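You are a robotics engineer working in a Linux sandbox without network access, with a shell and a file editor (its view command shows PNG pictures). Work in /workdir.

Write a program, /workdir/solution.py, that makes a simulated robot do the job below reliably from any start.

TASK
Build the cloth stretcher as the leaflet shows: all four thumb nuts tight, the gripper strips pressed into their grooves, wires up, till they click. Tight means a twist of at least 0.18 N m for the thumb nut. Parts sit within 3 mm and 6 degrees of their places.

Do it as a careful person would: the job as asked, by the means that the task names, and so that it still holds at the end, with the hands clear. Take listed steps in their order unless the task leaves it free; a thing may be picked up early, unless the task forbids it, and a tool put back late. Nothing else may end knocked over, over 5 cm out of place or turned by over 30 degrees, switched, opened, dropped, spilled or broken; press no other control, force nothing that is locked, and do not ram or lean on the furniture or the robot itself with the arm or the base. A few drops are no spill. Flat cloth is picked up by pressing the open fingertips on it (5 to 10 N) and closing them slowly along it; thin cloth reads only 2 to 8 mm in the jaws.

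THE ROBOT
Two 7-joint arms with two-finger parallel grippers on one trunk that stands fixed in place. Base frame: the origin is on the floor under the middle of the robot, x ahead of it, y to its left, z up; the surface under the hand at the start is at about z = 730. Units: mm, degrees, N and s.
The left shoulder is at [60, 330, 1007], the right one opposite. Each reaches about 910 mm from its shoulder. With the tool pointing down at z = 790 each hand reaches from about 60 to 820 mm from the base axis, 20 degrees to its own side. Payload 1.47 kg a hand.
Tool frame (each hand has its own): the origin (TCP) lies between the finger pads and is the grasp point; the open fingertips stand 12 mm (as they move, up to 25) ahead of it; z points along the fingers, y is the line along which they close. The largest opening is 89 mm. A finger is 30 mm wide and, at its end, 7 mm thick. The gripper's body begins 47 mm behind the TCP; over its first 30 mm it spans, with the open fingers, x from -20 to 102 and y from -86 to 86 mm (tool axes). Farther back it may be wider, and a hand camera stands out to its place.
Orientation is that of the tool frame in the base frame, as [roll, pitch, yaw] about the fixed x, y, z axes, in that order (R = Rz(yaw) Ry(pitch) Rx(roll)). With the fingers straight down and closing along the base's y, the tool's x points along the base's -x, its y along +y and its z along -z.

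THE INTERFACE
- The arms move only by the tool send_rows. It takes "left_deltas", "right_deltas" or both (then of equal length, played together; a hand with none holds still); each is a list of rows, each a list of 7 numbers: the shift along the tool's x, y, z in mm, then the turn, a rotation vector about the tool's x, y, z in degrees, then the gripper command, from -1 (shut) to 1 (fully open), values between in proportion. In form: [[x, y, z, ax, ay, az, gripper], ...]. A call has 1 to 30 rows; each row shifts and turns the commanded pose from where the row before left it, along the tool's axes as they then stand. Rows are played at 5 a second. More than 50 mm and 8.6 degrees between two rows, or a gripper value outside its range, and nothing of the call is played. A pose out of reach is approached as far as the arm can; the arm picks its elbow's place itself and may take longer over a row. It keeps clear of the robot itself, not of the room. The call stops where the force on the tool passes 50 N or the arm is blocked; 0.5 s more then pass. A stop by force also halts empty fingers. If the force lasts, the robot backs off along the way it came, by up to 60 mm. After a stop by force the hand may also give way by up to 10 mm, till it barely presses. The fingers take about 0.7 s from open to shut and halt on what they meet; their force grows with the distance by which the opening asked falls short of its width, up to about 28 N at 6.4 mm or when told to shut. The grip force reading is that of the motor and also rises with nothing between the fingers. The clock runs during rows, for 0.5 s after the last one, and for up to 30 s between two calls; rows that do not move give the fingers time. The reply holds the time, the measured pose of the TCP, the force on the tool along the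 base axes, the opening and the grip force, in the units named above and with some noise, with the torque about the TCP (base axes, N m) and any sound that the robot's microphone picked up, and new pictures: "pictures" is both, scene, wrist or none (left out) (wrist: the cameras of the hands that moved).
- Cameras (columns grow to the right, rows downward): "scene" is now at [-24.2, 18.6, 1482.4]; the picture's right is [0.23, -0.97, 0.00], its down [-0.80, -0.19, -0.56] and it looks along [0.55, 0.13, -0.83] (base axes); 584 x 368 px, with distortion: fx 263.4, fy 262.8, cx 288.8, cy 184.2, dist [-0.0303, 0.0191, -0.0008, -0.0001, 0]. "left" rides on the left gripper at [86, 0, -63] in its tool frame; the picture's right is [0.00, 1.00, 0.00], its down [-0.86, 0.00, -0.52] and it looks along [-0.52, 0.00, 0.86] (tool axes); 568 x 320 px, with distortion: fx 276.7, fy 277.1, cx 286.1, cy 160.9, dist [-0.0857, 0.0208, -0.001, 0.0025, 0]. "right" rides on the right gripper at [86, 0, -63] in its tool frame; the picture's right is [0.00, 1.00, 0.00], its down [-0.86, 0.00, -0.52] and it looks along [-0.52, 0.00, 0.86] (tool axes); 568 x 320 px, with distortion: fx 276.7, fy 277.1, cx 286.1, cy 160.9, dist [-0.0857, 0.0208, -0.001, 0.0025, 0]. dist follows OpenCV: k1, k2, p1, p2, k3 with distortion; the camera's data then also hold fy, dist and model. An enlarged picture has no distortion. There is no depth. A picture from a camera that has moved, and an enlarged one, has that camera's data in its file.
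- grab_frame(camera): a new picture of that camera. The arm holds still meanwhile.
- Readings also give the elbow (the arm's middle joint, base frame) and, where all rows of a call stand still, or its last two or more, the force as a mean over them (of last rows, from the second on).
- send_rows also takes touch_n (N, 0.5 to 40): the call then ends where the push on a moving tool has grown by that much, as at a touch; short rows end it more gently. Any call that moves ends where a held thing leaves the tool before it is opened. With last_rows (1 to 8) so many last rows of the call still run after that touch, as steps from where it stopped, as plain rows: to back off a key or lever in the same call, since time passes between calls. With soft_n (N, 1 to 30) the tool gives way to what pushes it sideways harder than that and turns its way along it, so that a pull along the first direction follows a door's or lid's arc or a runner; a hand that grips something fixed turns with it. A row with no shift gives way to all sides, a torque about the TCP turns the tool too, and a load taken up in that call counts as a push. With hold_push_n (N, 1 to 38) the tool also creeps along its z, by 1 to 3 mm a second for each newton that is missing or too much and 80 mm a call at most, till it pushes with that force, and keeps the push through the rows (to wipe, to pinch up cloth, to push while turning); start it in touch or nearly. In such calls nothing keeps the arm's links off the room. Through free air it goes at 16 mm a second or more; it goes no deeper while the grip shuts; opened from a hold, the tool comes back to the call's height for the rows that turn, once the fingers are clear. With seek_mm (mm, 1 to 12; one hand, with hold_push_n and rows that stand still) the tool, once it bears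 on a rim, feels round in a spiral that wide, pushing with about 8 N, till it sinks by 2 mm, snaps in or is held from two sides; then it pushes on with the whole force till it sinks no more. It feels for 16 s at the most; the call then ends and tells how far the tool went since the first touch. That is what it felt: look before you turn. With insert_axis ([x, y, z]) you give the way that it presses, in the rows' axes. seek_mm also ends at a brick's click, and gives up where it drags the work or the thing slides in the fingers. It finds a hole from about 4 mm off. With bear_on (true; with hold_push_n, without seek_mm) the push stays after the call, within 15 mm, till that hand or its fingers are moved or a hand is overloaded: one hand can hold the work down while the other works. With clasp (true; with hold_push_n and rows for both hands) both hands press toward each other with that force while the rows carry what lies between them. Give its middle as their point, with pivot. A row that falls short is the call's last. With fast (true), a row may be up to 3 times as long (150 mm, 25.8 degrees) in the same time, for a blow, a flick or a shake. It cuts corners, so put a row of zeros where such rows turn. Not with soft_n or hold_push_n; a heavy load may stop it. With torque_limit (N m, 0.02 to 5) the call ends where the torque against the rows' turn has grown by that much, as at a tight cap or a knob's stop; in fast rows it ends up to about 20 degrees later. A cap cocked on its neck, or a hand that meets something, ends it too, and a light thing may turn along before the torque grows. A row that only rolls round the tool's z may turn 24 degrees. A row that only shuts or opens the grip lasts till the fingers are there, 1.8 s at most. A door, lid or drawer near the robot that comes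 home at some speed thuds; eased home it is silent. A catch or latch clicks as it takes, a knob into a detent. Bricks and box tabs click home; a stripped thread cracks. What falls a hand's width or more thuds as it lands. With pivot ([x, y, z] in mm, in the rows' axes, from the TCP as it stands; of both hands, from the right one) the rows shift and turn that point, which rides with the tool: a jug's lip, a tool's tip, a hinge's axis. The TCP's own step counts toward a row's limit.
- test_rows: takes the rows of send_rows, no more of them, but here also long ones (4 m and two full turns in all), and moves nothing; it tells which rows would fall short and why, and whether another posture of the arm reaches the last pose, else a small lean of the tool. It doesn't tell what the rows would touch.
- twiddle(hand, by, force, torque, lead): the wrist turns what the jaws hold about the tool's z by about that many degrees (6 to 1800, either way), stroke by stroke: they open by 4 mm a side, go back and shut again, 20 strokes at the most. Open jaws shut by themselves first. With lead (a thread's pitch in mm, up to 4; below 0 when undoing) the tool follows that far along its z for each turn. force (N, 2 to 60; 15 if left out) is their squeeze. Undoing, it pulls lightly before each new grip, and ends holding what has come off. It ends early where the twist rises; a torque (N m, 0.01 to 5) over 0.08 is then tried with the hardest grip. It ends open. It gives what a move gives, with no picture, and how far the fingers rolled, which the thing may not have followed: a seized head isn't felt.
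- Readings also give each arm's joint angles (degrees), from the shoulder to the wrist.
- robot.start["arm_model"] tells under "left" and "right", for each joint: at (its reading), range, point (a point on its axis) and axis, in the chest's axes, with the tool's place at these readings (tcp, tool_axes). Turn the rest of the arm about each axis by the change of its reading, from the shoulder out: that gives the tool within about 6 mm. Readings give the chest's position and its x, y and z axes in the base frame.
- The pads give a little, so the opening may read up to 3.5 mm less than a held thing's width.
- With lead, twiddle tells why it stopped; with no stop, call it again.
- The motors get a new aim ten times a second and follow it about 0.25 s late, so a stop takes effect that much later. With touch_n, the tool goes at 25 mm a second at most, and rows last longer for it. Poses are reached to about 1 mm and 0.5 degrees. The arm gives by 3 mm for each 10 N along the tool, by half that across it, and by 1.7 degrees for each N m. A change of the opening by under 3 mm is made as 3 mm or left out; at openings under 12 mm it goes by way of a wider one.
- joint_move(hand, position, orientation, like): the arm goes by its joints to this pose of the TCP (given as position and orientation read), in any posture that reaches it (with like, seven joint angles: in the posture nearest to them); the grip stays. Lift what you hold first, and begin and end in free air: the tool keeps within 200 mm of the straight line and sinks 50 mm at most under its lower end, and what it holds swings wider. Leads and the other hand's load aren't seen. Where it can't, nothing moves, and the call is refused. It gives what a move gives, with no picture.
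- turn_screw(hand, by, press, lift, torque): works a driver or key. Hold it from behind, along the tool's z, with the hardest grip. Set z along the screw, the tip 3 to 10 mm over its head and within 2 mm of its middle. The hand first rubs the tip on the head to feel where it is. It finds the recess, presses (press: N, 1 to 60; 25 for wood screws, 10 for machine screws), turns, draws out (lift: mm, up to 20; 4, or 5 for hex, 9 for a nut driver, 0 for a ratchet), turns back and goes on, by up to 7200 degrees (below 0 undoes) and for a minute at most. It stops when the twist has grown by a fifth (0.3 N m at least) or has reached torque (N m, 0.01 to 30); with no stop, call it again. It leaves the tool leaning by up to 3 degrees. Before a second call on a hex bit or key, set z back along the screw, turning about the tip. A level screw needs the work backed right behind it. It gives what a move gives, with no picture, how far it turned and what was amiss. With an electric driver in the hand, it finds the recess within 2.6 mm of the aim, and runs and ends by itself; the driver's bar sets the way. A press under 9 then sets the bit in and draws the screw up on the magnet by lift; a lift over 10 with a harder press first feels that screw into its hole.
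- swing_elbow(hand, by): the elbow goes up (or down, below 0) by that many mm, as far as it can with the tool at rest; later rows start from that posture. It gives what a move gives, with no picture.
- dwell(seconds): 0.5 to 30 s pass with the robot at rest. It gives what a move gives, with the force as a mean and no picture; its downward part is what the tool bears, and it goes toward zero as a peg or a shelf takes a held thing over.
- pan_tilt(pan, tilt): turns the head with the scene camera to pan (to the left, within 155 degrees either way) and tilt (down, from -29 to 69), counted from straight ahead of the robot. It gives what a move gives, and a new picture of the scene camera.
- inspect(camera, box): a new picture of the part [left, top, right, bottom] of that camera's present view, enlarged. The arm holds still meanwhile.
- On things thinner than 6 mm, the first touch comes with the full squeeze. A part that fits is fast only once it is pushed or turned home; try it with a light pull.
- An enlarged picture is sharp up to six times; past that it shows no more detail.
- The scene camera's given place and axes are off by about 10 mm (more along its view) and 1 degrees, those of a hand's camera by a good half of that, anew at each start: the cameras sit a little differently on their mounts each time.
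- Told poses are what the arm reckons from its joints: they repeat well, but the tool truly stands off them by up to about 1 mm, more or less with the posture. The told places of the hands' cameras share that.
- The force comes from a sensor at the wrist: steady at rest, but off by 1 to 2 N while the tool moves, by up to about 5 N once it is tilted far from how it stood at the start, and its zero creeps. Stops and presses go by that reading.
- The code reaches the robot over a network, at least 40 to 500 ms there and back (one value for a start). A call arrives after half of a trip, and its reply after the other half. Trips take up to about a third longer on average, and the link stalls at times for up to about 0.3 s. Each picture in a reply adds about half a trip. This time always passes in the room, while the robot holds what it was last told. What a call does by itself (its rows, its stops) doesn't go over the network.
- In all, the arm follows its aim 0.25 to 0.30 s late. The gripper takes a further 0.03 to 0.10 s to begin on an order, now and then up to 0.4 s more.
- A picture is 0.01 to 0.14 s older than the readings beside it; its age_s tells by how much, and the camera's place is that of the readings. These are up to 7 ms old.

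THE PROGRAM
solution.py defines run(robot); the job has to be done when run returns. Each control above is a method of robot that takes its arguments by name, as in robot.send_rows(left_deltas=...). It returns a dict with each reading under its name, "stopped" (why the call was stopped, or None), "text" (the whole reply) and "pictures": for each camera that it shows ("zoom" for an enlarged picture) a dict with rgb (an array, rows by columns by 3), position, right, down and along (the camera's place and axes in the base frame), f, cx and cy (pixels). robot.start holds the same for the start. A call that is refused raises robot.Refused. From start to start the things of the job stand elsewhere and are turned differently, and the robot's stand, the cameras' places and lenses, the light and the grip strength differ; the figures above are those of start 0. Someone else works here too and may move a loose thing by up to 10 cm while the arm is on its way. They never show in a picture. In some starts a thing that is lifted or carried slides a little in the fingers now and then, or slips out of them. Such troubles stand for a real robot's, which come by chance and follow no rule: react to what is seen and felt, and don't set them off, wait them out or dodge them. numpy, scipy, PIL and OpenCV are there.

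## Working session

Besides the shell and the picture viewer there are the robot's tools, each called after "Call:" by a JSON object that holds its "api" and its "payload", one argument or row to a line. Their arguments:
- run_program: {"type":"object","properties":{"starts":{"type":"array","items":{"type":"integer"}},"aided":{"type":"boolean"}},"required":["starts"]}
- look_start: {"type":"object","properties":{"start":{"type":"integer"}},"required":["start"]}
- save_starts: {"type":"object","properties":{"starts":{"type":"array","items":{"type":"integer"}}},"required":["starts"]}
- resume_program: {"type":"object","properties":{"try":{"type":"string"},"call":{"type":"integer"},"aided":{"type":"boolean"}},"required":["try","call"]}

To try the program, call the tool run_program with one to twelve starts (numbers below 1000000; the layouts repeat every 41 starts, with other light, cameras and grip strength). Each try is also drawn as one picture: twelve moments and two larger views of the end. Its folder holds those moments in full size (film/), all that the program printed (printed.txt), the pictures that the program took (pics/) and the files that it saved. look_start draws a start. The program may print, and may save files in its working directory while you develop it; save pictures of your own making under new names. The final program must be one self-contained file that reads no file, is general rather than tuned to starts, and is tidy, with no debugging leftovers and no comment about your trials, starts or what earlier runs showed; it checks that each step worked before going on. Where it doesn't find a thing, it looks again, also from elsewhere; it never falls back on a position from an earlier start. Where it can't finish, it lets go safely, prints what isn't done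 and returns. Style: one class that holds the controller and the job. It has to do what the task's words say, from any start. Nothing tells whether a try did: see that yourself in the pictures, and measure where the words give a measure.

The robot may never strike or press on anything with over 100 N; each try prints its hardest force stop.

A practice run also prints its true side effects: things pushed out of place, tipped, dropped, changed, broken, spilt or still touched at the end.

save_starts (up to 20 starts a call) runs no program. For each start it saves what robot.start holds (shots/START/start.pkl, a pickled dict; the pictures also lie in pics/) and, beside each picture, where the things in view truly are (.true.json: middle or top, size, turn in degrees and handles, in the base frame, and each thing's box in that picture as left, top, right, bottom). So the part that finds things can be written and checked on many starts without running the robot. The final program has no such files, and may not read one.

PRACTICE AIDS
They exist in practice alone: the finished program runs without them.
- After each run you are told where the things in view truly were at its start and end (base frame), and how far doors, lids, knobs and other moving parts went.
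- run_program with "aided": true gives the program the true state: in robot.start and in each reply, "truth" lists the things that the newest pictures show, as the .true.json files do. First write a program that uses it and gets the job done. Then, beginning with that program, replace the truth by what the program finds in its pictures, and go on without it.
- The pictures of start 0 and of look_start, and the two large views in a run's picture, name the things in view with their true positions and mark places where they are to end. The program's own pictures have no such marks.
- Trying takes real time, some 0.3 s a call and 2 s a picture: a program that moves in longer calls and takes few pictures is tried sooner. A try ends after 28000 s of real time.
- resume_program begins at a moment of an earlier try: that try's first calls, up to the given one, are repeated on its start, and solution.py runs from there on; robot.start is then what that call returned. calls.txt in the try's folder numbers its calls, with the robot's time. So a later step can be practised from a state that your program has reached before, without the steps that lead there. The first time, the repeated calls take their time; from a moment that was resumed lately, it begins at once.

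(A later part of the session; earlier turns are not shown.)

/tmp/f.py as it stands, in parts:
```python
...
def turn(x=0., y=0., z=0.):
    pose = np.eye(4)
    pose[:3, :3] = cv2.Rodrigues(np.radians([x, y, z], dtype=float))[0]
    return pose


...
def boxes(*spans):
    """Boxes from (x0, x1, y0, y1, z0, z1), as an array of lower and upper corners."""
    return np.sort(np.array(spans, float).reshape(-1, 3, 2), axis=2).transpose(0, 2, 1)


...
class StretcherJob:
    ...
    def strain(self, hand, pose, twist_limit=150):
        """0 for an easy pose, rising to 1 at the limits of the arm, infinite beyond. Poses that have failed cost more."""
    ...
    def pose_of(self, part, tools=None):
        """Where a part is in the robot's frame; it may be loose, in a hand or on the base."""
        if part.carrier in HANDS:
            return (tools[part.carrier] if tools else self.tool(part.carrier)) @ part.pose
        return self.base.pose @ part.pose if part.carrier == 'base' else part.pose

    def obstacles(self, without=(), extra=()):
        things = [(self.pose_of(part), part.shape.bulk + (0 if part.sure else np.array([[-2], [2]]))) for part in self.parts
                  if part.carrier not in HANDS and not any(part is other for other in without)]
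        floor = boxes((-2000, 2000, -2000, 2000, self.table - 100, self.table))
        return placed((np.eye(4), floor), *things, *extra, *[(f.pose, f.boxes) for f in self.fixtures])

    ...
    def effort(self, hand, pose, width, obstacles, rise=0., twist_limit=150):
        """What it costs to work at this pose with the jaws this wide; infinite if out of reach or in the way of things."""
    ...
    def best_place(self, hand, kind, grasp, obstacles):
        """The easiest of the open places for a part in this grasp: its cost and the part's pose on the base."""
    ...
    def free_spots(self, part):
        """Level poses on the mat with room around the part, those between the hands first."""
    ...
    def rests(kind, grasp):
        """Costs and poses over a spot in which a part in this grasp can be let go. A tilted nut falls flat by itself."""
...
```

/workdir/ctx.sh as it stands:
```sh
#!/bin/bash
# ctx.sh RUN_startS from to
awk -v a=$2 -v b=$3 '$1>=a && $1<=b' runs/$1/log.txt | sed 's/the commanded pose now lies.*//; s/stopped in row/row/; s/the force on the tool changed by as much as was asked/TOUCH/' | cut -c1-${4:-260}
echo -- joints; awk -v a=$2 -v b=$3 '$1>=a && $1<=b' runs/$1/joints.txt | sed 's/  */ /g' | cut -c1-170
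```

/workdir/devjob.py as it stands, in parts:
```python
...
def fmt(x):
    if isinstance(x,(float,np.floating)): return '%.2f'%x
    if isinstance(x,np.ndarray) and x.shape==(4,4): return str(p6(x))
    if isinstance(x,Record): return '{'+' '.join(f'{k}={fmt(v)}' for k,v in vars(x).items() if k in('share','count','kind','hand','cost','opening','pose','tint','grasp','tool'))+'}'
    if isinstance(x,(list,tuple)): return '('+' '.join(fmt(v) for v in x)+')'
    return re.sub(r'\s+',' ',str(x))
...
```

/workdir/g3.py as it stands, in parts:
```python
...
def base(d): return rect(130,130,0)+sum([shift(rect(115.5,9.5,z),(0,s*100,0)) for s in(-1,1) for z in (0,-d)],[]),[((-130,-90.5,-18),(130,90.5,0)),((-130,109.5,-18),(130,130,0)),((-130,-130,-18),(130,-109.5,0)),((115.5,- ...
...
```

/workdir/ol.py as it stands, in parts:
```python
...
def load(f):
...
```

```bash
cd /workdir; cat src/50_build.py src/70_run.py; cat ol.py
```

```text
    # ------------------------------------------------------------ making room

    def studs_in_reach(self, pose, limit):
        """Whether a hand that points straight down reaches each stud of a base in this pose."""
        tools = [pose @ place @ shift(z=50) @ FINGERS_DOWN for place in PLACES['nut']]
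        return all(min(norm(self.wrist(hand, tool)) for hand in HANDS) < limit for tool in tools)

    def working_pose(self):
        """Where the base has to stand for all studs to be in reach: as near as can be to where it is."""
        fixtures = placed(*[(f.pose, f.boxes) for f in self.fixtures])
        if not self.studs_in_reach(self.base.pose, 636):
            for step in sorted(itertools.product(range(-110, 1, 5), range(-60, 61, 5)), key=norm):
                pose = shift(*step) @ self.base.pose
                if self.studs_in_reach(pose, 628) and gap(placed((pose @ shift(z=9), FINISHED)), fixtures) > 7:
                    return pose
        return self.base.pose

    def building_site(self, kind):
        """The room that the stretcher takes up by the time this kind of part is due, on its way to the working pose too."""
        if kind in ('cheek', 'brace'):
            return [(self.base.pose @ place, SHAPES['cheek'].bulk) for place in PLACES['cheek']]
        goal = self.working_pose()
        return [(blend(self.base.pose, goal, share), FINISHED) for share in (0, .5, 1)]

    def hemmed_in(self, part, pose, site):
        """Whether a part in this pose is in the stretcher's way, or would be hard to take from beside it."""
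        room = gap(placed((pose, part.shape.bulk)), placed(*site), 90)
        if not 8 < room < 90:
            return room <= 8
        enough = max(3, min((plan.cost for plan in itertools.islice(self.pick_plans(part, pose), 12)), default=np.inf) + .5)
        return enough < np.inf and not any(plan.cost < enough for plan in self.pick_plans(part, pose, site))

    def count_try(self, part):
        """Notes a try at a loose part. After every third at one spot, the next search passes over that spot."""
        note = part.kind, part.pose[:3, 3]
        self.setbacks.append(note)
        if self.noted(self.setbacks, part.kind, part.pose) % 3 == 0:
            self.mirages += [note] * 2

    def make_room(self):
        """Moves the parts that would be hemmed in, while they are still easy to take."""
        for part in self.loose():
            site = self.building_site(part.kind)
            if part.kind != 'cheek' and self.hemmed_in(part, part.pose, site):
                part = part if part.sure else self.examine(part)
                if self.hemmed_in(part, part.pose, site):
                    self.count_try(part)
                    self.move_aside(part, lambda pose: not self.hemmed_in(part, pose, site))

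    def slide_base(self, goal):
        """Slides the stretcher over the mat by its brace."""
        brace = next(part for part in self.built() if part.kind == 'brace')
        obstacles, width, options = self.obstacles([brace]), brace.shape.size[1], []
        for hand, yaw, spot in itertools.product(HANDS, (0, 180), (0, -25, 25)):
            grasp = brace.place @ turn(z=yaw) @ shift(spot, 0, 20) @ FINGERS_DOWN @ shift(z=-fingertip(width))
            cost = self.effort(hand, self.base.pose @ grasp, width + 14, obstacles, 75) + self.strain(hand, shift(z=75) @ goal @ grasp)
            options.append((cost + abs(spot) / 25, len(options), hand, grasp))
        cost, _, hand, grasp = min(options)
        if cost == np.inf:
            raise Trouble('no hand reaches the brace to slide the stretcher')
        self.hover(hand, shift(z=75) @ self.base.pose @ grasp, width + 14, brace)
        self.close_on(hand, self.base.pose @ grasp, width, 'brace')
        before = self.tool(hand)
        self.line(hand, shift(*(goal - self.base.pose)[:2, 3]) @ self.aim[hand], (4, 2), touch_n=20)
        self.base.pose = shift(*(self.tool(hand) - before)[:2, 3]) @ self.base.pose
        self.set_jaws(hand, width + 14)
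        self.back_off(hand, shift(z=75) @ self.aim[hand])
        self.sight(hand, brace, brace.place)

    def hover(self, hand, pose, opening, part):
        """Takes an empty hand to a pose over a part of the stretcher and sights that part."""
        self.park(OTHER[hand])
        self.grip[hand] = 2 * opening / OPEN - 1
        self.travel(hand, pose)
        return self.sight(hand, part, part.place)

    # ------------------------------------------------------------ building

    def fetch(self, kind):
        """Takes up a part of this kind in a grasp that suits one of its places; returns the hand."""
        if not self.loose(kind):
            self.mirages.clear()
            self.misfits.clear()
            self.vain_searches += 1
            raise Trouble(f'no loose {kind} is in sight')
        part = min(self.loose(kind), key=lambda part: (
            self.noted(self.setbacks, kind, part.pose) + norm(part.pose[:2, 3] - (300, 0)) / 400 - part.score))

        def handy(pose):
            plan = self.direct_plan(part, pose) if kind != 'nut' or pose[2, 2] > .995 else None
            return plan is not None and plan.cost < 3.5

        for moves_left in range(4, -1, -1):
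            part = self.examine(part)
            self.count_try(part)
            if handy(part.pose) or not moves_left or not self.move_aside(part, handy):
                break
        plan = self.direct_plan(part, part.pose)
        if not plan:
            raise Trouble(f'there is no way to take the {kind} to its place')
        self.take(part, plan)
        return plan.hand

    def watch(self, hand, part, place):
        """Brings the free hand to where its camera sees this place from the side."""
        watcher, goal = OTHER[hand], self.base.pose @ place
        marks = apply(goal, [(x * part.shape.size[0] / 2, 0, HOLDS[part.kind].depth + 4) for x in (-1.05, -.8, .8, 1.05)])
        target, solids = marks.mean(0), self.obstacles(extra=self.arm(hand)[:2])
        aims = []
        for bearing, tilt, further in itertools.product(range(45, 136, 15), (62, 52, 42), (1, 1.3)):
            aim = (turn(z=SIDE[watcher] * bearing) @ turn(y=tilt))[:3, 2] * further
            lengthwise = 0 if part.kind == 'nut' else (unit(aim[:2]) @ goal[:2, 0]) ** 2
            aims.append((aim, .7 * lengthwise + (62 - tilt) / 25 + further + 4 * hidden(marks, target + 310 * aim, solids).mean()))
        stand = self.viewpoint(watcher, target, 310, aims, beside=self.whole_arm(hand, room=20))
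        if stand.cost < np.inf:
            self.grip[watcher] = 1.
            self.travel(watcher, stand.pose, optional=True)

    def side_views(self, camera, part, place):
        """Enlarged views of a part and its place, end by end."""
        half, station = part.shape.size[0] / 2, Record(pose=np.eye(4), kind='error')
        spans = [(-half, half)] if half < 100 or camera == 'scene' else [(-half, 0), (0, half)]
        poses = self.pose_of(part), self.base.pose @ place
        marks = [[apply(pose, (x, 0, z)) for pose in poses for x in span for z in (0, part.shape.size[2])] for span in spans]
        return [view for points in marks if (view := self.zoom_on(camera, points, 22, station))]

    def find_tilt(self, views, cheek):
        """Sets a cheek to the tilt in its slot that fits the views best."""
        options = []
        for tilt in (0, 2, -2, 4, -4):
            cheek.pose = cheek.place @ turn(x=tilt)
            share = self.fit(views, [cheek], [(cheek, (.4, .4, .3, 1, .05, .15))], (1.6, 1, .7))[0].share
            options.append((share - .01 * abs(tilt), tilt, cheek.pose))
            if share > .85:
                break
        cheek.pose = max(options)[2]

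    def sight(self, hand, part, place):
        """Finds the part, the base and the parts that take it, from all three cameras at once."""
        views = [self.snap(hand), *self.side_views(OTHER[hand], part, place), *self.side_views('scene', part, place)]
        for view in views[1:]:
            view.tools[hand] = views[0].tools[hand]
        seats = [other for other in self.built() if other.kind in HOLDS[part.kind].seats and other.carrier]
        frames = [(self.base, (1.5, 1.5, .7, .1, .1, .4)), *self.stations(views[::-1], (1, 1, 1, .15, .15, .15))]
        for other in self.built():
            if other.fast and other.kind != 'nut' and not any(other is seat for seat in seats):
                other.pose = other.place
        self.locate_base(views, frames, without=part)
        for seat in seats:
            if seat.kind == 'cheek':
                self.find_tilt(views, seat)
        frames += [(seat, (.4, .4, .1, .5 if seat.kind == 'cheek' else .05, .05, .15)) for seat in seats]
        parts = [part] + [other for other in self.built() if other is not part]
        loose = (3, .4, 2, .4, 2, .4) if part.carrier == hand else (1, 1, 1, 1, 1, 1)
        result = self.fit(views, parts, [(part, loose), *frames], (2.5, 1.6, 1, .7, .5))[0]
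        if result.share < .75:
            if part.carrier == hand:
                self.follow_slide(views, part)
            self.search(views, part, np.eye(3), 2 * np.array(loose))
            result = self.fit(views, parts, [(part, loose), *frames], (2.5, 1.6, 1, .7, .5))[0]
        return result

    def ends(self, part, place):
        """Where the two ends of a part's underside are, from their places and in the frame of the place."""
        ends = np.array([(s * min(100, part.shape.size[0] / 2), 0, 0) for s in (-1, 1)])
        return apply(inverse(self.base.pose @ place) @ self.pose_of(part), ends) - ends

    def rims(self, kind, place):
        """How far the two rims that take a part's ends truly lie from their places, in the frame of the place."""
        seats = [part for part in self.built() if part.kind in HOLDS[kind].seats and part.carrier]
        offsets = np.zeros((2, 3))
        for k, s in enumerate((-1, 1) if seats else ()):
            rim = s * min(100, SHAPES[kind].size[0] / 2), 0, HOLDS[kind].rim
            seat = min(seats, key=lambda seat: abs(apply(inverse(seat.place) @ place, rim)[1]))
            offsets[k] = apply(inverse(place) @ seat.pose @ inverse(seat.place) @ place, rim) - rim
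        return offsets

    def way_in(self, part, place, scatter=None):
        """Tool poses that take the held part into its place: the end far from the fingers first, each end aimed at its own rim.

        The aim is set off by scatter (along, and across at each end); without it, the way goes on from where the part is.
        """
        hold, half = HOLDS[part.kind], min(100, part.shape.size[0] / 2)
        first = int(part.grasp.tool[0, 3] < 0)
        drops = np.radians(hold.slope) * half * np.array([-1, 1]) * (2 * first - 1)
        rims, ends = self.rims(part.kind, place), self.ends(part, place)
        top = min(hold.depth + 6, (ends[:, 2] + drops * ramp(ends[:, 2].mean(), hold.level - 3, hold.level)).max())
        marks = top, hold.rim + .5, hold.rim - .8, hold.rim - 5, hold.rim - 8, hold.level, hold.level - 3, -2.5
        heights = np.array(sorted((z for z in marks if -2.5 <= z <= top), reverse=True))
        settled = np.clip(rims[:, 0].mean(), -.5, .5)
        along = np.interp(heights - hold.rim, (-8, -5, -.8, .5), (settled, rims[1 - first, 0], rims[1 - first, 0], rims[first, 0]))
        along += ends[:, 0].mean() - along[0] if scatter is None else scatter[0]
        across = ends[:, 1] if scatter is None else rims[:, 1] + scatter[1:]
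        yaw = np.degrees(np.diff(across)[0] / 2 / half) * (part.kind != 'nut')
        slopes = np.degrees(drops[1] / half) * ramp(heights, hold.level - 3, hold.level)
        return [self.base.pose @ place @ shift(x, across.mean(), z) @ turn(0, slope, yaw) @ inverse(part.pose)
                for x, z, slope in zip(along, heights, slopes)]

    def insert(self, hand, place):
        """Lowers the held part into its place. On a rim it feels round for the way in; failing that, it lifts and aims anew."""
        part, hold, chance = self.held[hand], HOLDS[self.held[hand].kind], np.random.default_rng(0)
        before, move = np.inf, None
        for attempt in range(24):
            if self.sight(hand, part, place).share < .45:
                raise Trouble(f'the {part.kind} does not show well in the fingers')
            if abs((inverse(part.pose) - part.grasp.tool)[0, 3]) > 25:
                raise Trouble(f'the {part.kind} has slid too far in the fingers')
            ends = self.ends(part, place)
            heights = ends[:, 2]
            if heights.min() < hold.depth + 2 and abs(ends - self.rims(part.kind, place))[:, :2].max() > 3.5:
                self.line(hand, shift(z=hold.depth + 10 - heights.min()) @ self.aim[hand], (4, 2))
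                move = None
                continue
            if heights.max() < hold.home:
                return
            if move and (move == 'aim' or before - heights.mean() > 1.5):
                move = 'push'
            else:
                move = 'feel' if move == 'push' and heights.min() > hold.home - 1 else 'aim'
            before = heights.mean()
            if move == 'feel':
                self.send(hand, self.still(hand, 5), hold_push_n=8, seek_mm=3, insert_axis=(-self.tool(hand)[2, :3]).tolist())
            elif move == 'push':
                self.lower(hand, self.way_in(part, place), 7)
            else:
                self.line(hand, shift(z=3) @ self.aim[hand], (3, 2))
                self.lower(hand, self.way_in(part, place, min(.1 * attempt, .8) * chance.standard_normal(3).clip(-2, 2)), 4)
            self.note('insert', attempt, self.ends(part, place)[:, 2].mean(), self.ends(part, place), self.rims(part.kind, place)[:, :2], self.load(hand), move)
        raise Trouble(f'the {part.kind} does not go into its place')

    def lower(self, hand, path, force):
        self.line(hand, path[0], (4, 2))
        self.send(hand, self.rows(hand, [self.aim[hand], *path[1:]], (1.6, 1)) + self.still(hand), touch_n=force)

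    def add(self, kind):
        """Fetches a part, sets it in its place and checks that it stays there when let go."""
        hand = self.fetch(kind)
        part = self.held[hand]
        cost, place = self.best_place(hand, kind, part.grasp, self.obstacles())
        if cost == np.inf:
            raise Trouble(f'the {kind} has slid too far in the fingers')
        self.carry(hand, shift(z=HOLDS[kind].depth + 12) @ self.base.pose @ place)
        if kind != 'nut':
            self.watch(hand, part, place)
        self.insert(hand, place)
        part.place = place
        self.let_go(hand, 'base')
        part.pose = part.pose if kind == 'nut' else place
        self.check_seated(part, self.sight(hand, part, place))
        part.fast = kind not in SMALL

    def check_seated(self, part, sighting, slack=0.):
        """Checks that a part shows in its place, and low enough."""
        ends = self.ends(part, part.place)
        self.note('confirm', sighting, ends)
        if sighting.share < .5 or ends[:, 2].max() > HOLDS[part.kind].home + slack or abs(ends[:, :2]).max() > 2.5 + slack / 2:
            self.unseat(part)

    def unseat(self, part):
        """A part that is not in its place counts as loose again."""
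        part.pose, part.carrier, part.sure = self.pose_of(part), None, False
        self.misfits.append((part.kind, part.pose[:3, 3]))
        raise Trouble(f'the {part.kind} does not sit in its place')

    # ------------------------------------------------------------ the job

    def get_ready(self):
        for hand in HANDS:
            self.unwind(hand)
        self.calibrate()

    def next_step(self, kind):
        """Does the next thing that this step of the leaflet needs."""
        unfastened = [part for part in self.built() if part.kind == kind and not part.fast]
        if unfastened and kind in SMALL:
            (self.tighten if kind == 'nut' else self.press)(unfastened[0])
        elif unfastened:
            part = unfastened[0]
            stand = self.best_viewpoint(self.pose_of(part)[:3, 3], 300, self.about(UP))
            self.check_seated(part, self.hover(stand.hand, stand.pose, OPEN, part))
            part.fast = True
        else:
            self.make_room()
            if kind not in ('cheek', 'brace') and apart(self.working_pose(), self.base.pose)[0] > 1:
                self.slide_base(self.working_pose())
            self.add(kind)

    def missing(self, kind):
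        return len(PLACES[kind]) - sum(part.kind == kind and part.fast for part in self.parts)

    def free_hands(self):
        """Draws both hands back and lays down what they hold."""
        for hand in sorted(HANDS, key=lambda hand: -self.tool(hand)[2, 3]):
            part = self.held[hand]
            if part:
                self.feel(hand, self.snap(hand))
            else:
                self.set_jaws(hand, max(self.width(hand) + 8, 20))
            if self.clearance(hand, self.tool(hand), self.obstacles()) < 10:
                self.back_off(hand, shift(z=20 + (HOLDS[part.kind].depth if part else 20)) @ self.aim[hand], (5, 3))
        for hand in HANDS:
            if self.held[hand]:
                self.park(OTHER[hand])
                self.set_aside(hand)

    def persist(self, done, step, tries):
        """Repeats a step till done() holds. After a trouble it frees the hands and looks the table over."""
        shaken = False
        while not done():
            try:
                if shaken and self.mat:
                    self.free_hands()
                    self.survey()
                shaken = False
                step()
                self.dead_ends, self.vain_searches = [], 0
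            except MISHAPS as trouble:
                self.note('TROUBLE', trouble)
                shaken, tries = True, tries - 1
                if not tries or self.vain_searches > 3:
                    raise
                print(f'Trying again: {trouble}.')

    def run(self):
        try:
            self.persist(lambda: self.fixtures, self.get_ready, 3)
            home = self.base.pose
            for kind in PLACES:
                for left in reversed(range(len(PLACES[kind]))):
                    self.persist(lambda: self.missing(kind) <= left, lambda: self.next_step(kind), 10)
            self.persist(lambda: apart(self.base.pose, home)[0] < 40, lambda: self.slide_base(home), 2)
        except MISHAPS as trouble:
            print(f'Stopped: {trouble}.')
        for leave in (self.free_hands, *[lambda hand=hand: self.park(hand) for hand in HANDS]):
            try:
                leave()
            except MISHAPS as trouble:
                print(f'While leaving: {trouble}.')
        undone = [f'{self.missing(kind)} x {kind}' for kind in PLACES if self.missing(kind)]
        print('Not done: ' + ', '.join(undone) + '.' if undone else 'The stretcher is built.')


def run(robot):
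    StretcherJob(robot).run()
"""offline helpers for st/*.pkl"""
import sys,glob,pickle
sys.path.insert(0,'/workdir')
from devjob import *
class R: Refused=Exception
def load(f):
    d=f.rsplit('/st/',1)[0]
    st,V,_=pickle.load(open(f,'rb'))
    fs=sorted(glob.glob(d+'/st/*stock.pkl'))
    r=R();r.start=pickle.load(open(fs[0],'rb'))[2] if fs else pickle.load(open('/workdir/shots/0/start.pkl','rb'))
    j=StretcherJob(r);vars(j).update(st);j.note=lambda*a:print(*[fmt(x) for x in a])
    for p in j.parts+[j.mat]: p.shape=SHAPES[p.kind]
    for x in j.fixtures:
        if x.boxes.shape==LEAFLET.shape and np.allclose(x.boxes,LEAFLET): x.boxes=LEAFLET
    for v in V:
        if not hasattr(v,'limbs'): v.limbs=[]
    return j,V
def crop(j,v,parts,point,half=14,size=420):
    cam=j.camera_of(v);c=project(v.picture,apply(inverse(cam),point[None]))[0]
    sc=v.picture['f']/apply(inverse(cam),point)[2];k=size/(2*half*sc)
    M=np.array([[k,0,size/2-k*c[0]],[0,k,size/2-k*c[1]]])
    im=cv2.warpAffine(np.ascontiguousarray(v.picture['rgb'][...,::-1]),M,(size,size),flags=cv2.INTER_CUBIC)
    im=(255*(im/255.)**.7).astype(np.uint8)
    for p in parts:
        P,_,cam=j.visible(v,p,j.bystanders(parts))
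        for u in project(v.picture,apply(inverse(cam),P)):
            u=M@np.r_[u,1];cv2.circle(im,tuple(int(a) for a in u*16),24,(0,0,255) if p.carrier in HANDS else(0,255,0),-1,cv2.LINE_AA,4)
    return im
def sheet(ims,cols,out):
    while len(ims)%cols: ims.append(0*ims[0])
    cv2.imwrite(out,np.vstack([np.hstack(ims[i:i+cols]) for i in range(0,len(ims),cols)]))
def settool(j,h,T):
    j.reading[h+'_position']=T[:3,3].tolist();j.reading[h+'_orientation']=Rotation.from_matrix(T[:3,:3]).as_euler('xyz',degrees=True).tolist()
```

View /workdir/runs/046_start290/film.png

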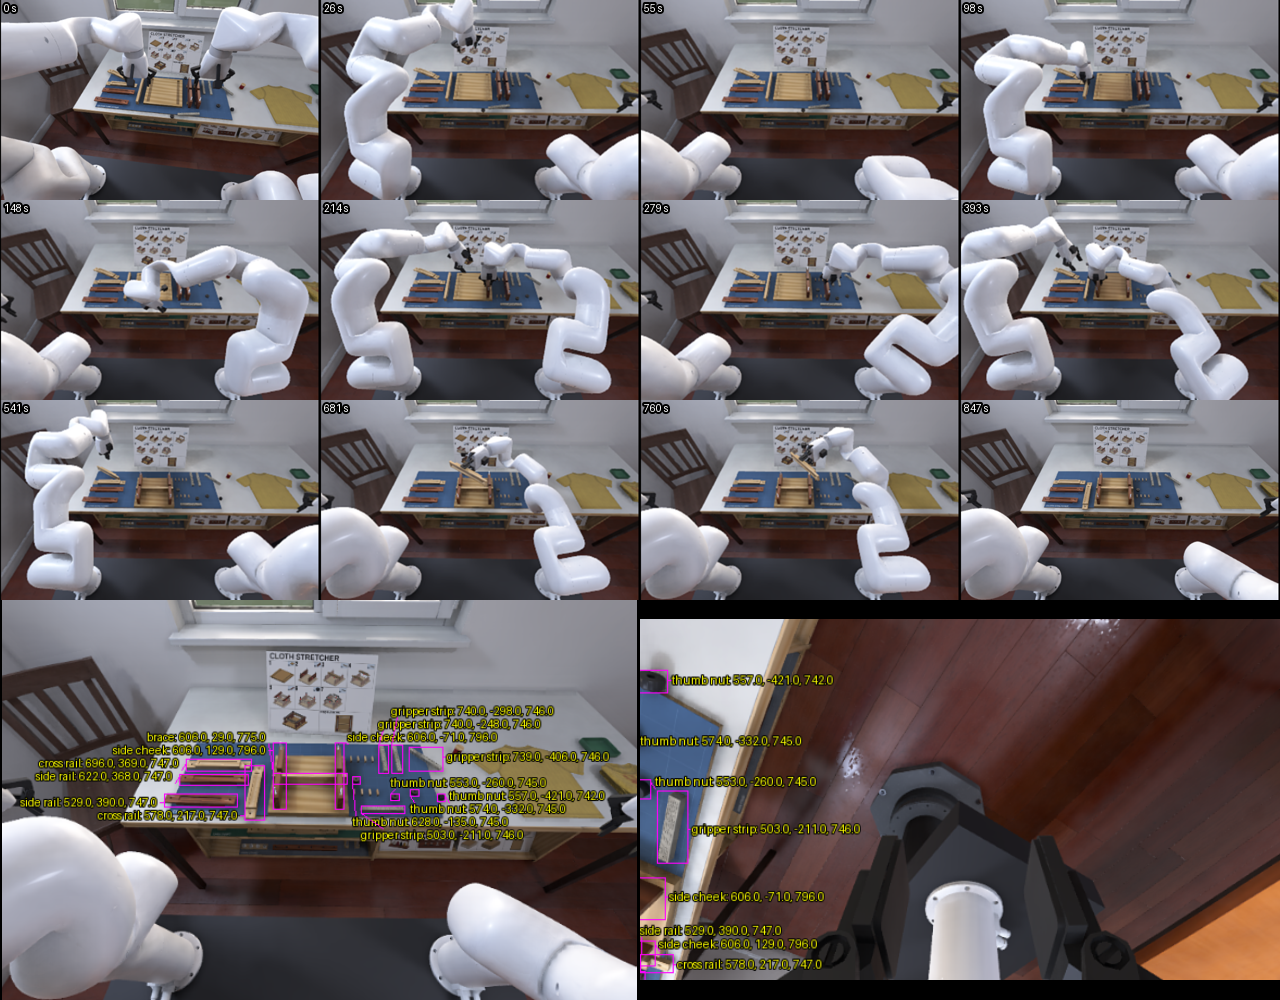

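```bash
cd /workdir; cat > t70.py <<'E'
from ol import *
j,V=load('runs/046_start290/st/0409_feel.pkl')
print('mat',fmt(j.mat.pose),'base',fmt(j.base.pose))
for p in j.parts: print(p.kind,p.carrier,fmt(j.pose_of(p)),p.sure)
for f in j.fixtures: print('fix',fmt(f.pose),f.boxes.shape)
part=j.held['right']
print(fmt(part.grasp.tool))
sp=j.free_spots(part);print(len(sp))
for s in sp: print(fmt(s))
print([ (c,fmt(r)) for c,r in j.rests(part.kind,part.grasp)])
print(j.best_place('right',part.kind,part.grasp,j.obstacles()))
E
python t70.py; grep -n "def ground" -A12 src/*.py; grep -n "fixtures" src/*.py
```

```text
mat [652.21  40.37 729.53  -0.     0.    -0.11] base [606.89  29.11 737.23   0.05  -0.07  -0.09]
base None [606.89  29.11 737.23   0.05  -0.07  -0.09] True
cheek base [606.7  -70.88 745.12   0.23  -0.07  -0.1 ] True
cheek base [607.08 129.04 745.25  -0.12  -0.06  -0.  ] True
brace base [606.52  28.56 755.99   0.02   0.02 -90.05] True
side rail None [624.89 369.77 735.17   0.14  -0.36  90.22] False
side rail None [529.38 390.6  737.72  -0.05   0.07  88.29] False
cross rail None [698.98 370.09 735.74   0.45  -0.12  90.14] False
strip None [ 739.8  -248.53  737.38   -1.67    0.12   -0.11] False
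strip None [ 740.   -298.45  737.13   -0.99    0.11   -0.26] False
strip None [ 734.74 -403.61  740.98   14.98    6.26   41.31] False
strip None [ 503.82 -210.92  736.76   -1.76   -2.46   89.89] False
nut None [ 629.49 -134.31  735.4     2.46   -0.12   47.89] False
nut None [ 552.89 -260.21  736.48   -0.22    1.87    4.12] False
nut None [ 574.28 -332.6   736.13    1.52    2.9   112.07] False
nut None [ 556.16 -413.68  742.85   90.38    3.69    2.64] True
cross rail right [477.98 121.6  919.76  44.8    0.27   0.11] True
fix [652.21  40.37 729.53  -0.     0.    -0.11] (9, 2, 3)
fix [883.13  -1.09 729.51  -0.     0.    -4.11] (8, 2, 3)
fix [ 767.21 -536.63  729.54    0.      0.      0.  ] (1, 2, 3)
[ 25.     0.    27.15 180.     0.     0.  ]
43
[577.56 215.52 737.53  -0.     0.    -0.11]
[602.56 215.47 737.53  -0.     0.    -0.11]
[627.56 215.42 737.53  -0.     0.    -0.11]
[777.16  15.12 737.52   0.     0.    89.89]
[652.56 215.37 737.53  -0.     0.    -0.11]
[777.21  40.12 737.52   0.     0.    89.89]
[802.11  -9.93 737.52   0.     0.    89.89]
[802.16  15.07 737.52   0.     0.    89.89]
[777.26  65.12 737.52   0.     0.    89.89]
[677.56 215.32 737.52  -0.     0.    -0.11]
[802.06 -34.93 737.52   0.     0.    89.89]
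[802.21  40.07 737.52   0.     0.    89.89]
[777.31  90.12 737.52   0.     0.    89.89]
[802.01 -59.93 737.52   0.     0.    89.89]
[802.26  65.07 737.52   0.     0.    89.89]
[702.56 215.27 737.52  -0.     0.    -0.11]
[777.36 115.12 737.52   0.     0.    89.89]
[801.96 -84.93 737.52   0.     0.    89.89]
[802.31  90.07 737.52   0.     0.    89.89]
[777.41 140.12 737.52   0.     0.    89.89]
[727.56 215.22 737.52  -0.     0.    -0.11]
[802.36 115.07 737.52   0.     0.    89.89]
[777.46 165.12 737.52   0.     0.    89.89]
[802.41 140.07 737.52   0.     0.    89.89]
[777.51 190.12 737.52   0.     0.    89.89]
[802.46 165.07 737.52   0.     0.    89.89]
[777.56 215.12 737.52   0.     0.    89.89]
[802.51 190.07 737.52   0.     0.    89.89]
[777.61 240.12 737.52   0.     0.    89.89]
[802.56 215.07 737.52   0.     0.    89.89]
[777.66 265.12 737.52   0.     0.    89.89]
[802.61 240.07 737.51   0.     0.    89.89]
[777.71 290.12 737.52   0.     0.    89.89]
[802.66 265.07 737.51   0.     0.    89.89]
[777.75 315.12 737.51   0.     0.    89.89]
[802.71 290.07 737.51   0.     0.    89.89]
[777.8  340.12 737.51   0.     0.    89.89]
[802.75 315.07 737.51   0.     0.    89.89]
[777.85 365.12 737.51   0.     0.    89.89]
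[802.8  340.07 737.51   0.     0.    89.89]
[777.9  390.12 737.51   0.     0.    89.89]
[802.85 365.07 737.51   0.     0.    89.89]
[802.9  390.07 737.51   0.     0.    89.89]
[(np.float64(0.0), '[0. 0. 0. 0. 0. 0.]')]
(np.float64(0.0), array([[   0.,   -1.,    0., -100.],
       [   1.,    0.,    0.,    0.],
       [   0.,    0.,    1.,   78.],
       [   0.,    0.,    0.,    1.]]))
src/30_find.py:132:    def ground(self, point):
src/30_find.py-133-        """The height of the base, the mat or the table under a point."""
src/30_find.py-134-        return self.table + max((height for thing, height in ((self.mat, 8), (self.base, 26))
src/30_find.py-135-                                 if (abs(apply(inverse(thing.pose), point)[:2]) < thing.shape.size[:2] / 2).all()), default=0)
src/30_find.py-136-
src/30_find.py-137-    def rested(self, kind, spot, roll):
src/30_find.py-138-        """A part at a spot, rolled about its length; on the ground unless the spot is aloft."""
src/30_find.py-139-        part = self.new_part(kind, spot.pose @ turn(x=roll) @ shift(*-SHAPES[kind].middle))
src/30_find.py-140-        if not spot.aloft:
src/30_find.py-141-            part.pose[2, 3] += self.ground(spot.pose[:3, 3]) - lowest(part.pose, part.shape.bulk)
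src/30_find.py-142-        return part
src/30_find.py-143-
src/30_find.py-144-    def tint(self, views, part):
src/10_class.py:26:        self.fixtures = []
src/10_class.py:166:        return placed((np.eye(4), floor), *things, *extra, *[(f.pose, f.boxes) for f in self.fixtures])
src/30_find.py:125:        return [(fixture.pose, fixture.boxes) for fixture in self.fixtures if fixture.boxes is LEAFLET]
src/30_find.py:247:        vivid = self.overhead(views, 'vivid', cells, 20, masked + [(f.pose, f.boxes) for f in self.fixtures])
src/30_find.py:272:        self.fixtures = [Record(pose=self.mat.pose, boxes=np.r_[self.mat.shape.solid, CHEEK_STANDS])]
src/30_find.py:273:        self.fixtures += filter(None, [self.find_leaflet(wide)])
src/30_find.py:277:        self.fixtures += self.find_clutter(views)
src/30_find.py:382:        props = [(self.pose_of(other), other.shape.bulk) for other in self.parts] + [(f.pose, f.boxes) for f in self.fixtures[1:]]
src/50_build.py:11:        fixtures = placed(*[(f.pose, f.boxes) for f in self.fixtures])
src/50_build.py:15:                if self.studs_in_reach(pose, 628) and gap(placed((pose @ shift(z=9), FINISHED)), fixtures) > 7:
src/70_run.py:63:            self.persist(lambda: self.fixtures, self.get_ready, 3)
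```

```bash
cd /workdir; cat >> t70.py <<'E'
ob=j.obstacles([part])
rest=list(j.rests(part.kind,part.grasp))[0][1]
for s in sp[:16]:
    print(fmt(s),[ (round(j.effort('right',s@turn(z=y)@rest@part.grasp.tool,part.grasp.width+10,ob,25),2),round(j.strain('right',s@turn(z=y)@rest@part.grasp.tool),2)) for y in (0,180)])
E
python t70.py | tail -16;  ./ctx.sh 046_start290 486 500 200 | head -30; ./ctx.sh 046_start290 315 365 200 | grep -v "^[0-9]* \(left\|right\) \[" | head -50
```

```text
[577.56 215.52 737.53  -0.     0.    -0.11] [(inf, inf), (inf, inf)]
[602.56 215.47 737.53  -0.     0.    -0.11] [(inf, inf), (inf, inf)]
[627.56 215.42 737.53  -0.     0.    -0.11] [(inf, inf), (inf, inf)]
[777.16  15.12 737.52   0.     0.    89.89] [(inf, inf), (inf, inf)]
[652.56 215.37 737.53  -0.     0.    -0.11] [(inf, inf), (inf, inf)]
[777.21  40.12 737.52   0.     0.    89.89] [(inf, inf), (inf, inf)]
[802.11  -9.93 737.52   0.     0.    89.89] [(inf, inf), (inf, inf)]
[802.16  15.07 737.52   0.     0.    89.89] [(inf, inf), (inf, inf)]
[777.26  65.12 737.52   0.     0.    89.89] [(inf, inf), (inf, inf)]
[677.56 215.32 737.52  -0.     0.    -0.11] [(inf, inf), (inf, inf)]
[802.06 -34.93 737.52   0.     0.    89.89] [(inf, inf), (inf, inf)]
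[802.21  40.07 737.52   0.     0.    89.89] [(inf, inf), (inf, inf)]
[777.31  90.12 737.52   0.     0.    89.89] [(inf, inf), (inf, inf)]
[802.01 -59.93 737.52   0.     0.    89.89] [(inf, inf), (inf, inf)]
[802.26  65.07 737.52   0.     0.    89.89] [(inf, inf), (inf, inf)]
[702.56 215.27 737.52  -0.     0.    -0.11] [(inf, inf), (inf, inf)]
486 t822  > send_rows {'fast': True} right hand out of reach, approached as far as the arm can: row 1 (row 1: the arm is stretched; short by 32.0 mm and 0.0 degrees)
487 t824  > send_rows {'fast': True} right hand out of reach, approached as far as the arm can: row 4 (row 4: the arm is stretched; short by 18.0 mm and 1.0 degrees)
487 t824 TROUBLE the right hand does not reach its goal
489 t825 feel {share=0.85 count=134} moved [-0.39 0.02 -0. 0.02 2.48 -0.07]
489 t825 way_down cpu 0.27
489 t825 way_down cpu 0.28
489 t825 put_down right [577.56 215.52 740.28   0.01   0.   179.89]
491 t831 feel {share=0.76 count=134} moved [-0.1 0.01 -0.1 -0. 0.05 -0.01]
493 t833 feel {share=0.77 count=134} moved [ 0.02 -0.01 -0.01 -0.01 0.01 0. ]
495 t837  > send_rows {'touch_n': 3} row 6 (right hand): TOUCH; 
498 t847 END cpu 130.63 real 952.67
-- joints
490 right [ 41.6 68.7 21.7 41.3 -27.2 69.1 -121.4] 1068.1 [732.63 48.19 792.9 -5.12 -4.36 131.6 ] 25 [ 0.91 -0.09]
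492 right [ 41.6 69.3 21.6 41.8 -27.4 68.1 -121.2] 1065.1 [732.56 48.2 783.76 -5.16 -4.38 131.58] 25 [ 0.9 -0.09]
498 right [-34.8 -30.7 -16.5 135.7 -8.4 73.9 8.3] 1284.8 [ 330. -55. 1019.54 0. 0. 0. ] 52 [ 0.96 -0. ]
319 t493 identify {kind=cross rail pose=[697.58 367.78 737.24  -0.    -0.    89.91] tint=0.99} {share=1.00 count=610} tilt 0.00
319 t493 take cross rail left {tool=[  0.    -0.    27.15   0.   180.     0.  ] cost=0.00} 50.00 0.29 [0. 0. 0.]
321 t497 seize {share=0.97 count=207} 0.91
325 t504  > send_rows {} row 6 (left hand): the held thing left the tool; the commanded pose is now the measured one
325 t504 TROUBLE the cross rail slipped out of the fingers
337 t510 stock 5.79 si[625 370]0.99 si[530 391]0.94 cr[699 370]0.99 cr[799 417]0.98 st[ 741 -299]0.99 st[ 741 -249]0.97 st[ 503 -211]0.95e st[ 735 -404]0.86 nu[ 629 -135]1.00e nu[ 554 -260]1.00e nu[ 5
337 t510 room cpu 0.30
337 t510 ADD cross rail cpu 90.39 real 612.13
341 t527 identify {kind=cross rail pose=[798.45 417.25 737.3    0.01  -0.    64.05] tint=0.99} {share=0.99 count=610} tilt 0.01
341 t527 take cross rail left {tool=[-30.02   0.    29.95 179.01  -0.    18.82] cost=0.97} 50.00 1.64 [0. 0. 0.]
343 t530 seize {share=0.98 count=172} 0.99
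348 t538 feel {share=1.00 count=91} moved [0.04 0.37 0.1 0.07 0.03 0.17]
348 t538 taken w 36.00
349 t540  > send_rows {'fast': True} row 6 (left hand): the held thing left the tool; the commanded pose is now the measured one
349 t540 TROUBLE the cross rail slipped out of the fingers
365 t560 identify {kind=nut pose=[ 556.16 -413.68  742.85   90.38    3.69    2.64] tint=1.00} {share=0.98 count=159} tilt 90.44
365 t560 SWEEP (cross rail)
-- joints
```

```bash
cd /workdir; grep -n "slid too far" -B14 -A6 runs/046_start287/log.txt | cut -c1-260; echo; grep -n "does not reach" -B14 -A4 runs/046_start291/log.txt | cut -c1-260
```

```text
167-383 t630 confirm {share=0.86 count=95} [[ 0.5 -0.65 6.05] [ 0.5 -0.55 5.9 ]]
168-386 t699  > twiddle {'hand': 'right', 'by': 1200, 'force': 15, 'torque': 0.3, 'lead': 1.0} fingers rolled: 1140.0 | strokes: 7
169-390 t704 sight {share=0.90 count=110} part [ 0.32 0.15 -0.09 0.05 0.1 0. ] base [-0.23 0.33 0.01] ends [[ 0.1 -0.35 2.7 ] [ 0.1 -0.35 2.73]] tilt 0.00 0.00 sh 0.86 0.92 0.78 0.87 0.94 0.97 0.88 0.94 0.00 0.91
170-390 t704 confirm {share=0.90 count=110} [[ 0.1 -0.35 2.7 ] [ 0.1 -0.35 2.73]]
171-393 t778  > twiddle {'hand': 'right', 'by': 1200, 'force': 15, 'torque': 0.3, 'lead': 1.0} fingers rolled: 1051.0 | strokes: 8 | stopped: the twist at the wrist rose to the torque asked for
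172-397 t782 sight {share=0.81 count=110} part [ 0.55 0.27 0.07 0.02 0.1 -0. ] base [ 0.23 -0.32 -0.11] ends [[ 0.18 -0.58 0.06] [ 0.18 -0.58 0.07]] tilt 0.00 0.00 sh 0.88 0.85 0.83 0.91 0.97 0.96 0.89 0.92 0.00 0.82
173-397 t782 confirm {share=0.81 count=110} [[ 0.18 -0.58 0.06] [ 0.18 -0.58 0.07]]
174-397 t782 room cpu 0.00
175-397 t782 ADD nut cpu 69.51 real 921.86
176-401 t789 identify {kind=nut pose=[ 667.72 -356.89  730.53    0.     -0.      0.4 ] tint=1.00} {share=0.88 count=157} tilt 0.00
177-401 t789 take nut right {tool=[   0.      0.     27.25  109.08 -143.18   -0.  ] cost=0.00} 40.00 1.57 [0. 0. 0.]
178-403 t793 seize {share=0.86 count=91} 1.00
179-408 t800 feel {share=0.92 count=96} moved [-0.52 -0.06 -0.54 -0.01 0.02 -0. ]
180-408 t800 taken w 26.10
181:408 t800 TROUBLE the nut has slid too far in the fingers
182-410 t801 feel {share=0.93 count=96} moved [-0.13 -0.12 -0.11 -0.01 0.02 -0. ]
183-410 t801 way_down cpu 0.04
184-410 t801 way_down cpu 0.04
185-410 t801 put_down right [527.28 -34.55 738.34   0.01   0.01  44.94]
186-412 t805 feel {share=0.91 count=96} moved [ 0.01 -0.05 0.02 -0. 0.01 -0. ]
187-414 t808  > send_rows {'touch_n': 3} stopped in row 6 (right hand): the force on the tool changed by as much as was asked; the commanded pose now lies on the row's line, as far along as the tool got

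174-421 t614 TIGHTEN
175-424 t618 sight {share=0.90 count=114} part [ 0.06 -0.06 -0.29 0.09 0.04 -0. ] base [-0.08 1.53 0.11] ends [[ 0.06 -0.08 6.01] [ 0.05 0.02 5.81]] tilt 0.00 0.00 sh 0.94 1.00 0.85 0.74 0.98 0.17 0.97 0.73 0.89
176-424 t618 confirm {share=0.90 count=114} [[ 0.06 -0.08 6.01] [ 0.05 0.02 5.81]]
177-427 t685  > twiddle {'hand': 'right', 'by': 1200, 'force': 15, 'torque': 0.3, 'lead': 1.0} fingers rolled: 1130.0 | strokes: 7
178-431 t690 sight {share=0.91 count=108} part [ 0.01 -0.06 -0.08 -0. 0.02 -0. ] base [ 0.29 -0.49 0.1 ] ends [[-0.04 -0.05 2.69] [-0.04 -0.05 2.69]] tilt 0.00 0.00 sh 0.96 1.00 0.85 0.87 0.98 0.33 0.94 0.77 0.91
179-431 t690 confirm {share=0.91 count=108} [[-0.04 -0.05 2.69] [-0.04 -0.05 2.69]]
180-434 t764  > twiddle {'hand': 'right', 'by': 1200, 'force': 15, 'torque': 0.3, 'lead': 1.0} fingers rolled: 1029.0 | strokes: 8 | stopped: the twist at the wrist rose to the torque asked for
181-438 t768 sight {share=0.90 count=119} part [ 0.04 -0.1 -0.06 0.02 0.03 -0. ] base [-0.13 0.32 0.17] ends [[-0.05 -0.1 -0.06] [-0.05 -0.1 -0.06]] tilt 0.00 0.00 sh 0.97 0.67 0.79 0.78 0.97 0.20 0.96 0.93 0.88
182-438 t768 confirm {share=0.90 count=119} [[-0.05 -0.1 -0.06] [-0.05 -0.1 -0.06]]
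183-438 t768 room cpu 0.00
184-438 t768 ADD nut cpu 105.70 real 960.48
185-440 t779 UNWIND left (41.40 46.20 27.20 86.90 -42.30 23.10 27.20)
186-444 t790 UNWIND left (39.80 46.60 29.40 86.60 -44.90 24.20 28.40)
187-448 t802 UNWIND left (39.70 46.90 29.80 86.50 -45.40 24.30 28.90)
188:452 t812 TROUBLE the left hand does not reach its goal
189-465 t821 stock 3.36 st[ 639 -248]1.00 st[ 639 -299]0.99 st[ 462 -247]0.97 st[ 809 -387]0.94e nu[ 759 -250]1.00 nu[ 401 -363]1.00 nu[ 586 -340]1.00 3
190-465 t821 room cpu 0.00
191-465 t821 ADD nut cpu 110.53 real 992.69
192-466 t833 UNWIND left (41.30 48.80 33.00 82.90 -59.70 34.20 54.70)
```

```bash
cd /workdir; grep -n "travel(" src/*.py; grep -n "def examine" -A48 src/30_find.py; grep -n "def viewpoint" -A50 src/20_see.py; ./ctx.sh 046_start291 438 470 200
```

```text
src/10_class.py:238:    def travel(self, hand, goal, optional=False):
src/10_class.py:290:            self.travel(hand, self.rest_pose(hand))
src/30_find.py:436:                self.travel(hand, self.viewpoint(hand, middle, 380, self.about(toward), twist * SIDE[hand]).pose)
src/30_find.py:512:                    self.travel(stand.hand, stand.pose, optional=True)
src/30_find.py:542:            self.travel(hand, stand.pose)
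src/40_pick.py:200:        self.travel(hand, self.pose_of(part) @ plan.askew @ grasp.tool @ shift(z=-55))
src/40_pick.py:274:            self.travel(hand, self.reachable(hand, shift(z=part.shape.size[2] / 2) @ pose @ inverse(part.pose)))
src/40_pick.py:276:        self.travel(hand, pose @ inverse(part.pose))
src/40_pick.py:360:        self.travel(hand, pose @ shift(z=-50))
src/40_pick.py:401:        self.travel(giver, pose @ inverse(part.pose))
src/50_build.py:75:        self.travel(hand, pose)
src/50_build.py:118:            self.travel(watcher, stand.pose, optional=True)
529:    def examine(self, rough, again=True):
530-        """Looks closely at a loose part from above and aslant, again if it turns up elsewhere; returns it as it truly lies."""
531-        kind, middle, along = rough.kind, apply(rough.pose, rough.shape.middle), rough.pose[:3, 0]
532-        distance, across = (200, None) if kind == 'nut' else (280, along)
533-        marks, solids = apply(rough.pose, rough.shape.filling[:30]), self.obstacles([rough])
534-        aims = [(aim, 6 * hidden(marks, middle + distance * aim, solids).mean()) for aim in apply(turn(z=heading(along)), SIGHT_LINES)]
535-        above = self.best_viewpoint(middle, distance, [(aim, cost + angle_between(aim, UP) / 12) for aim, cost in aims], across=across)
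536-        parallax = [norm(aim - above.aim if kind == 'nut' else np.cross(aim - above.aim, along)) for aim, _ in aims]
537-        aims = [(aim, cost + 4 * ramp(step, .65, 0)) for (aim, cost), step in zip(aims, parallax)]
538-        hand, views = above.hand, []
539-        self.park(OTHER[hand])
540-        self.grip[hand] = 1.
541-        for stand in above, self.viewpoint(hand, middle, distance, aims, across=across):
542-            self.travel(hand, stand.pose)
543-            views.append(self.zoom_on(hand, corners(rough), 20 if (again and rough.score > .8) or kind == 'nut' else 60))
544-        self.parts = [part for part in self.parts if part is not rough]
545-        part = self.pin_down(views, rough)
546-        enough = (1.48 if kind == 'nut' else 1.38) - .08 * self.vain_searches
547-        if part.fit.share + part.rank / 2 < enough or not self.on_table(apply(part.pose, [part.shape.middle])):
548-            self.mirages.append((kind, middle))
549-            raise Trouble(f'no {kind} lies where one was seen')
550-        part.sure = part.examined = True
551-        self.parts.append(part)
552-        return self.examine(part, False) if again and norm(apply(part.pose, part.shape.middle) - middle) > 15 else part
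62:    def viewpoint(self, hand, target, distance, aims, twist=None, across=None, beside=()):
63-        """The best pose from which the hand's camera sees the target, from one of the aims (direction, cost)."""
64-        mount, now = self.lens(hand), self.polar(hand, self.tool(hand))
65-        bearing = heading(target - self.shoulder[hand])
66-        options = []
67-        for (aim, cost), roll in itertools.product(aims, range(-150, 151, 15)):
68-            axes = swing(-UP, -aim) @ turn(z=bearing + roll - 90) @ FINGERS_DOWN
69-            pose = frame(axes[:3, :3], target + distance * aim) @ inverse(mount)
70-            polar = self.polar(hand, pose)
71-            cost += self.strain(hand, pose) + ((lean / 34) ** 4 if (lean := norm(polar[3:5])) < 52 else np.inf)
72-            cost += abs(polar[5] - now[5]) / 150 if twist is None else abs(polar[5] - twist) / 20
73-            if across is not None:
74-                cost += 3 * (1 - (axes[:3, 0] @ across) ** 2)
75-            options.append((cost, len(options), pose, aim))
76-        room = self.obstacles(extra=beside or self.whole_arm(OTHER[hand], self.rest_pose(OTHER[hand]), 10))
77-        for cost, _, pose, aim in sorted(options):
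78-            if cost < np.inf and self.clearance(hand, pose, room) > 25:
79-                return Record(pose=pose, cost=cost, hand=hand, aim=aim)
80-        return Record(pose=None, cost=np.inf, hand=hand, aim=UP)
81-
82-    def best_viewpoint(self, *wishes, **options):
83-        return min((self.viewpoint(hand, *wishes, **options) for hand in HANDS), key=lambda stand: stand.cost)
84-
85-    # ------------------------------------------------------------ fitting models to pictures
86-
87-    def visible(self, view, part, others):
88-        """The part's edge points and tangents that show in the view, in the robot's frame."""
89-        pose = self.pose_of(part, view.tools)
90-        camera = self.camera_of(view, part.carrier == view.camera)
91-        points, tangents = outline(part.shape, apply(inverse(pose), camera[:3, 3]))
92-        points, tangents = apply(pose, points), tangents @ pose[:3, :3].T
93-        solids = [(self.pose_of(other, view.tools), other.shape.solid if other is part else other.shape.bulk) for other in others]
94-        keep = self.in_sight(view, camera, points, solids) & (abs((unit(points - camera[:3, 3]) * tangents).sum(1)) < .97)
95-        return points[keep], tangents[keep], camera
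96-
97-    @staticmethod
98-    def in_sight(view, camera, points, solids):
99-        """Which points show in the view, past these solids and the arms."""
100-        keep = within(view.picture, project(view.picture, apply(inverse(camera), points)), 4)
101-        hands = [(view.tools[hand], gripper_boxes(view.widths[hand])[:8 if hand == view.camera else 13] + [[-1.5, 0, -1], [1.5, 0, 1.5]])
102-                 for hand in HANDS]
103-        if keep.any():
104-            keep[keep] = ~hidden(points[keep], camera[:3, 3], placed(*solids, *hands, *view.limbs))
105-        return keep
106-
107-    def bystanders(self, parts):
108-        """These parts and the known ones near enough to hide them."""
109-        return parts + [other for other in self.parts if not any(other is part for part in parts) and other.sure
110-                        and (other.carrier in HANDS or any(apart(self.pose_of(other), self.pose_of(part))[0] < 300 for part in parts))]
111-
112-    def fit(self, views, parts, free, reaches=(5, 3, 1.8, 1, .7)):
438 t768 sight {share=0.90 count=119} part [ 0.04 -0.1 -0.06 0.02 0.03 -0. ] base [-0.13 0.32 0.17] ends [[-0.05 -0.1 -0.06] [-0.05 -0.1 -0.06]] tilt 0.00 0.00 sh 0.97 0.67 0.79 0.78 0.97 0.20 0.96 0.
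438 t768 confirm {share=0.90 count=119} [[-0.05 -0.1 -0.06] [-0.05 -0.1 -0.06]]
438 t768 room cpu 0.00
438 t768 ADD nut cpu 105.70 real 960.48
440 t779 UNWIND left (41.40 46.20 27.20 86.90 -42.30 23.10 27.20)
444 t790 UNWIND left (39.80 46.60 29.40 86.60 -44.90 24.20 28.40)
448 t802 UNWIND left (39.70 46.90 29.80 86.50 -45.40 24.30 28.90)
452 t812 TROUBLE the left hand does not reach its goal
465 t821 stock 3.36 st[ 639 -248]1.00 st[ 639 -299]0.99 st[ 462 -247]0.97 st[ 809 -387]0.94e nu[ 759 -250]1.00 nu[ 401 -363]1.00 nu[ 586 -340]1.00 3
465 t821 room cpu 0.00
465 t821 ADD nut cpu 110.53 real 992.69
466 t833 UNWIND left (41.30 48.80 33.00 82.90 -59.70 34.20 54.70)
470 t844 UNWIND left (41.40 48.80 32.20 82.60 -58.50 33.90 54.10)
-- joints
439 right [-37.3 -30.2 -14.2 135.4 -7.6 74. 7.4] 1286.0 [ 330. -55. 1019.44 0. 0. -0. ] 44 [ 0.96 -0. ]
456 left [-55.9 -28.8 0.8 135.2 0.6 73.7 -0.4] 1289.0 [ 330. 55. 1019.44 0. 0. 0. ] 2 [ 0.96 -0. ]
```

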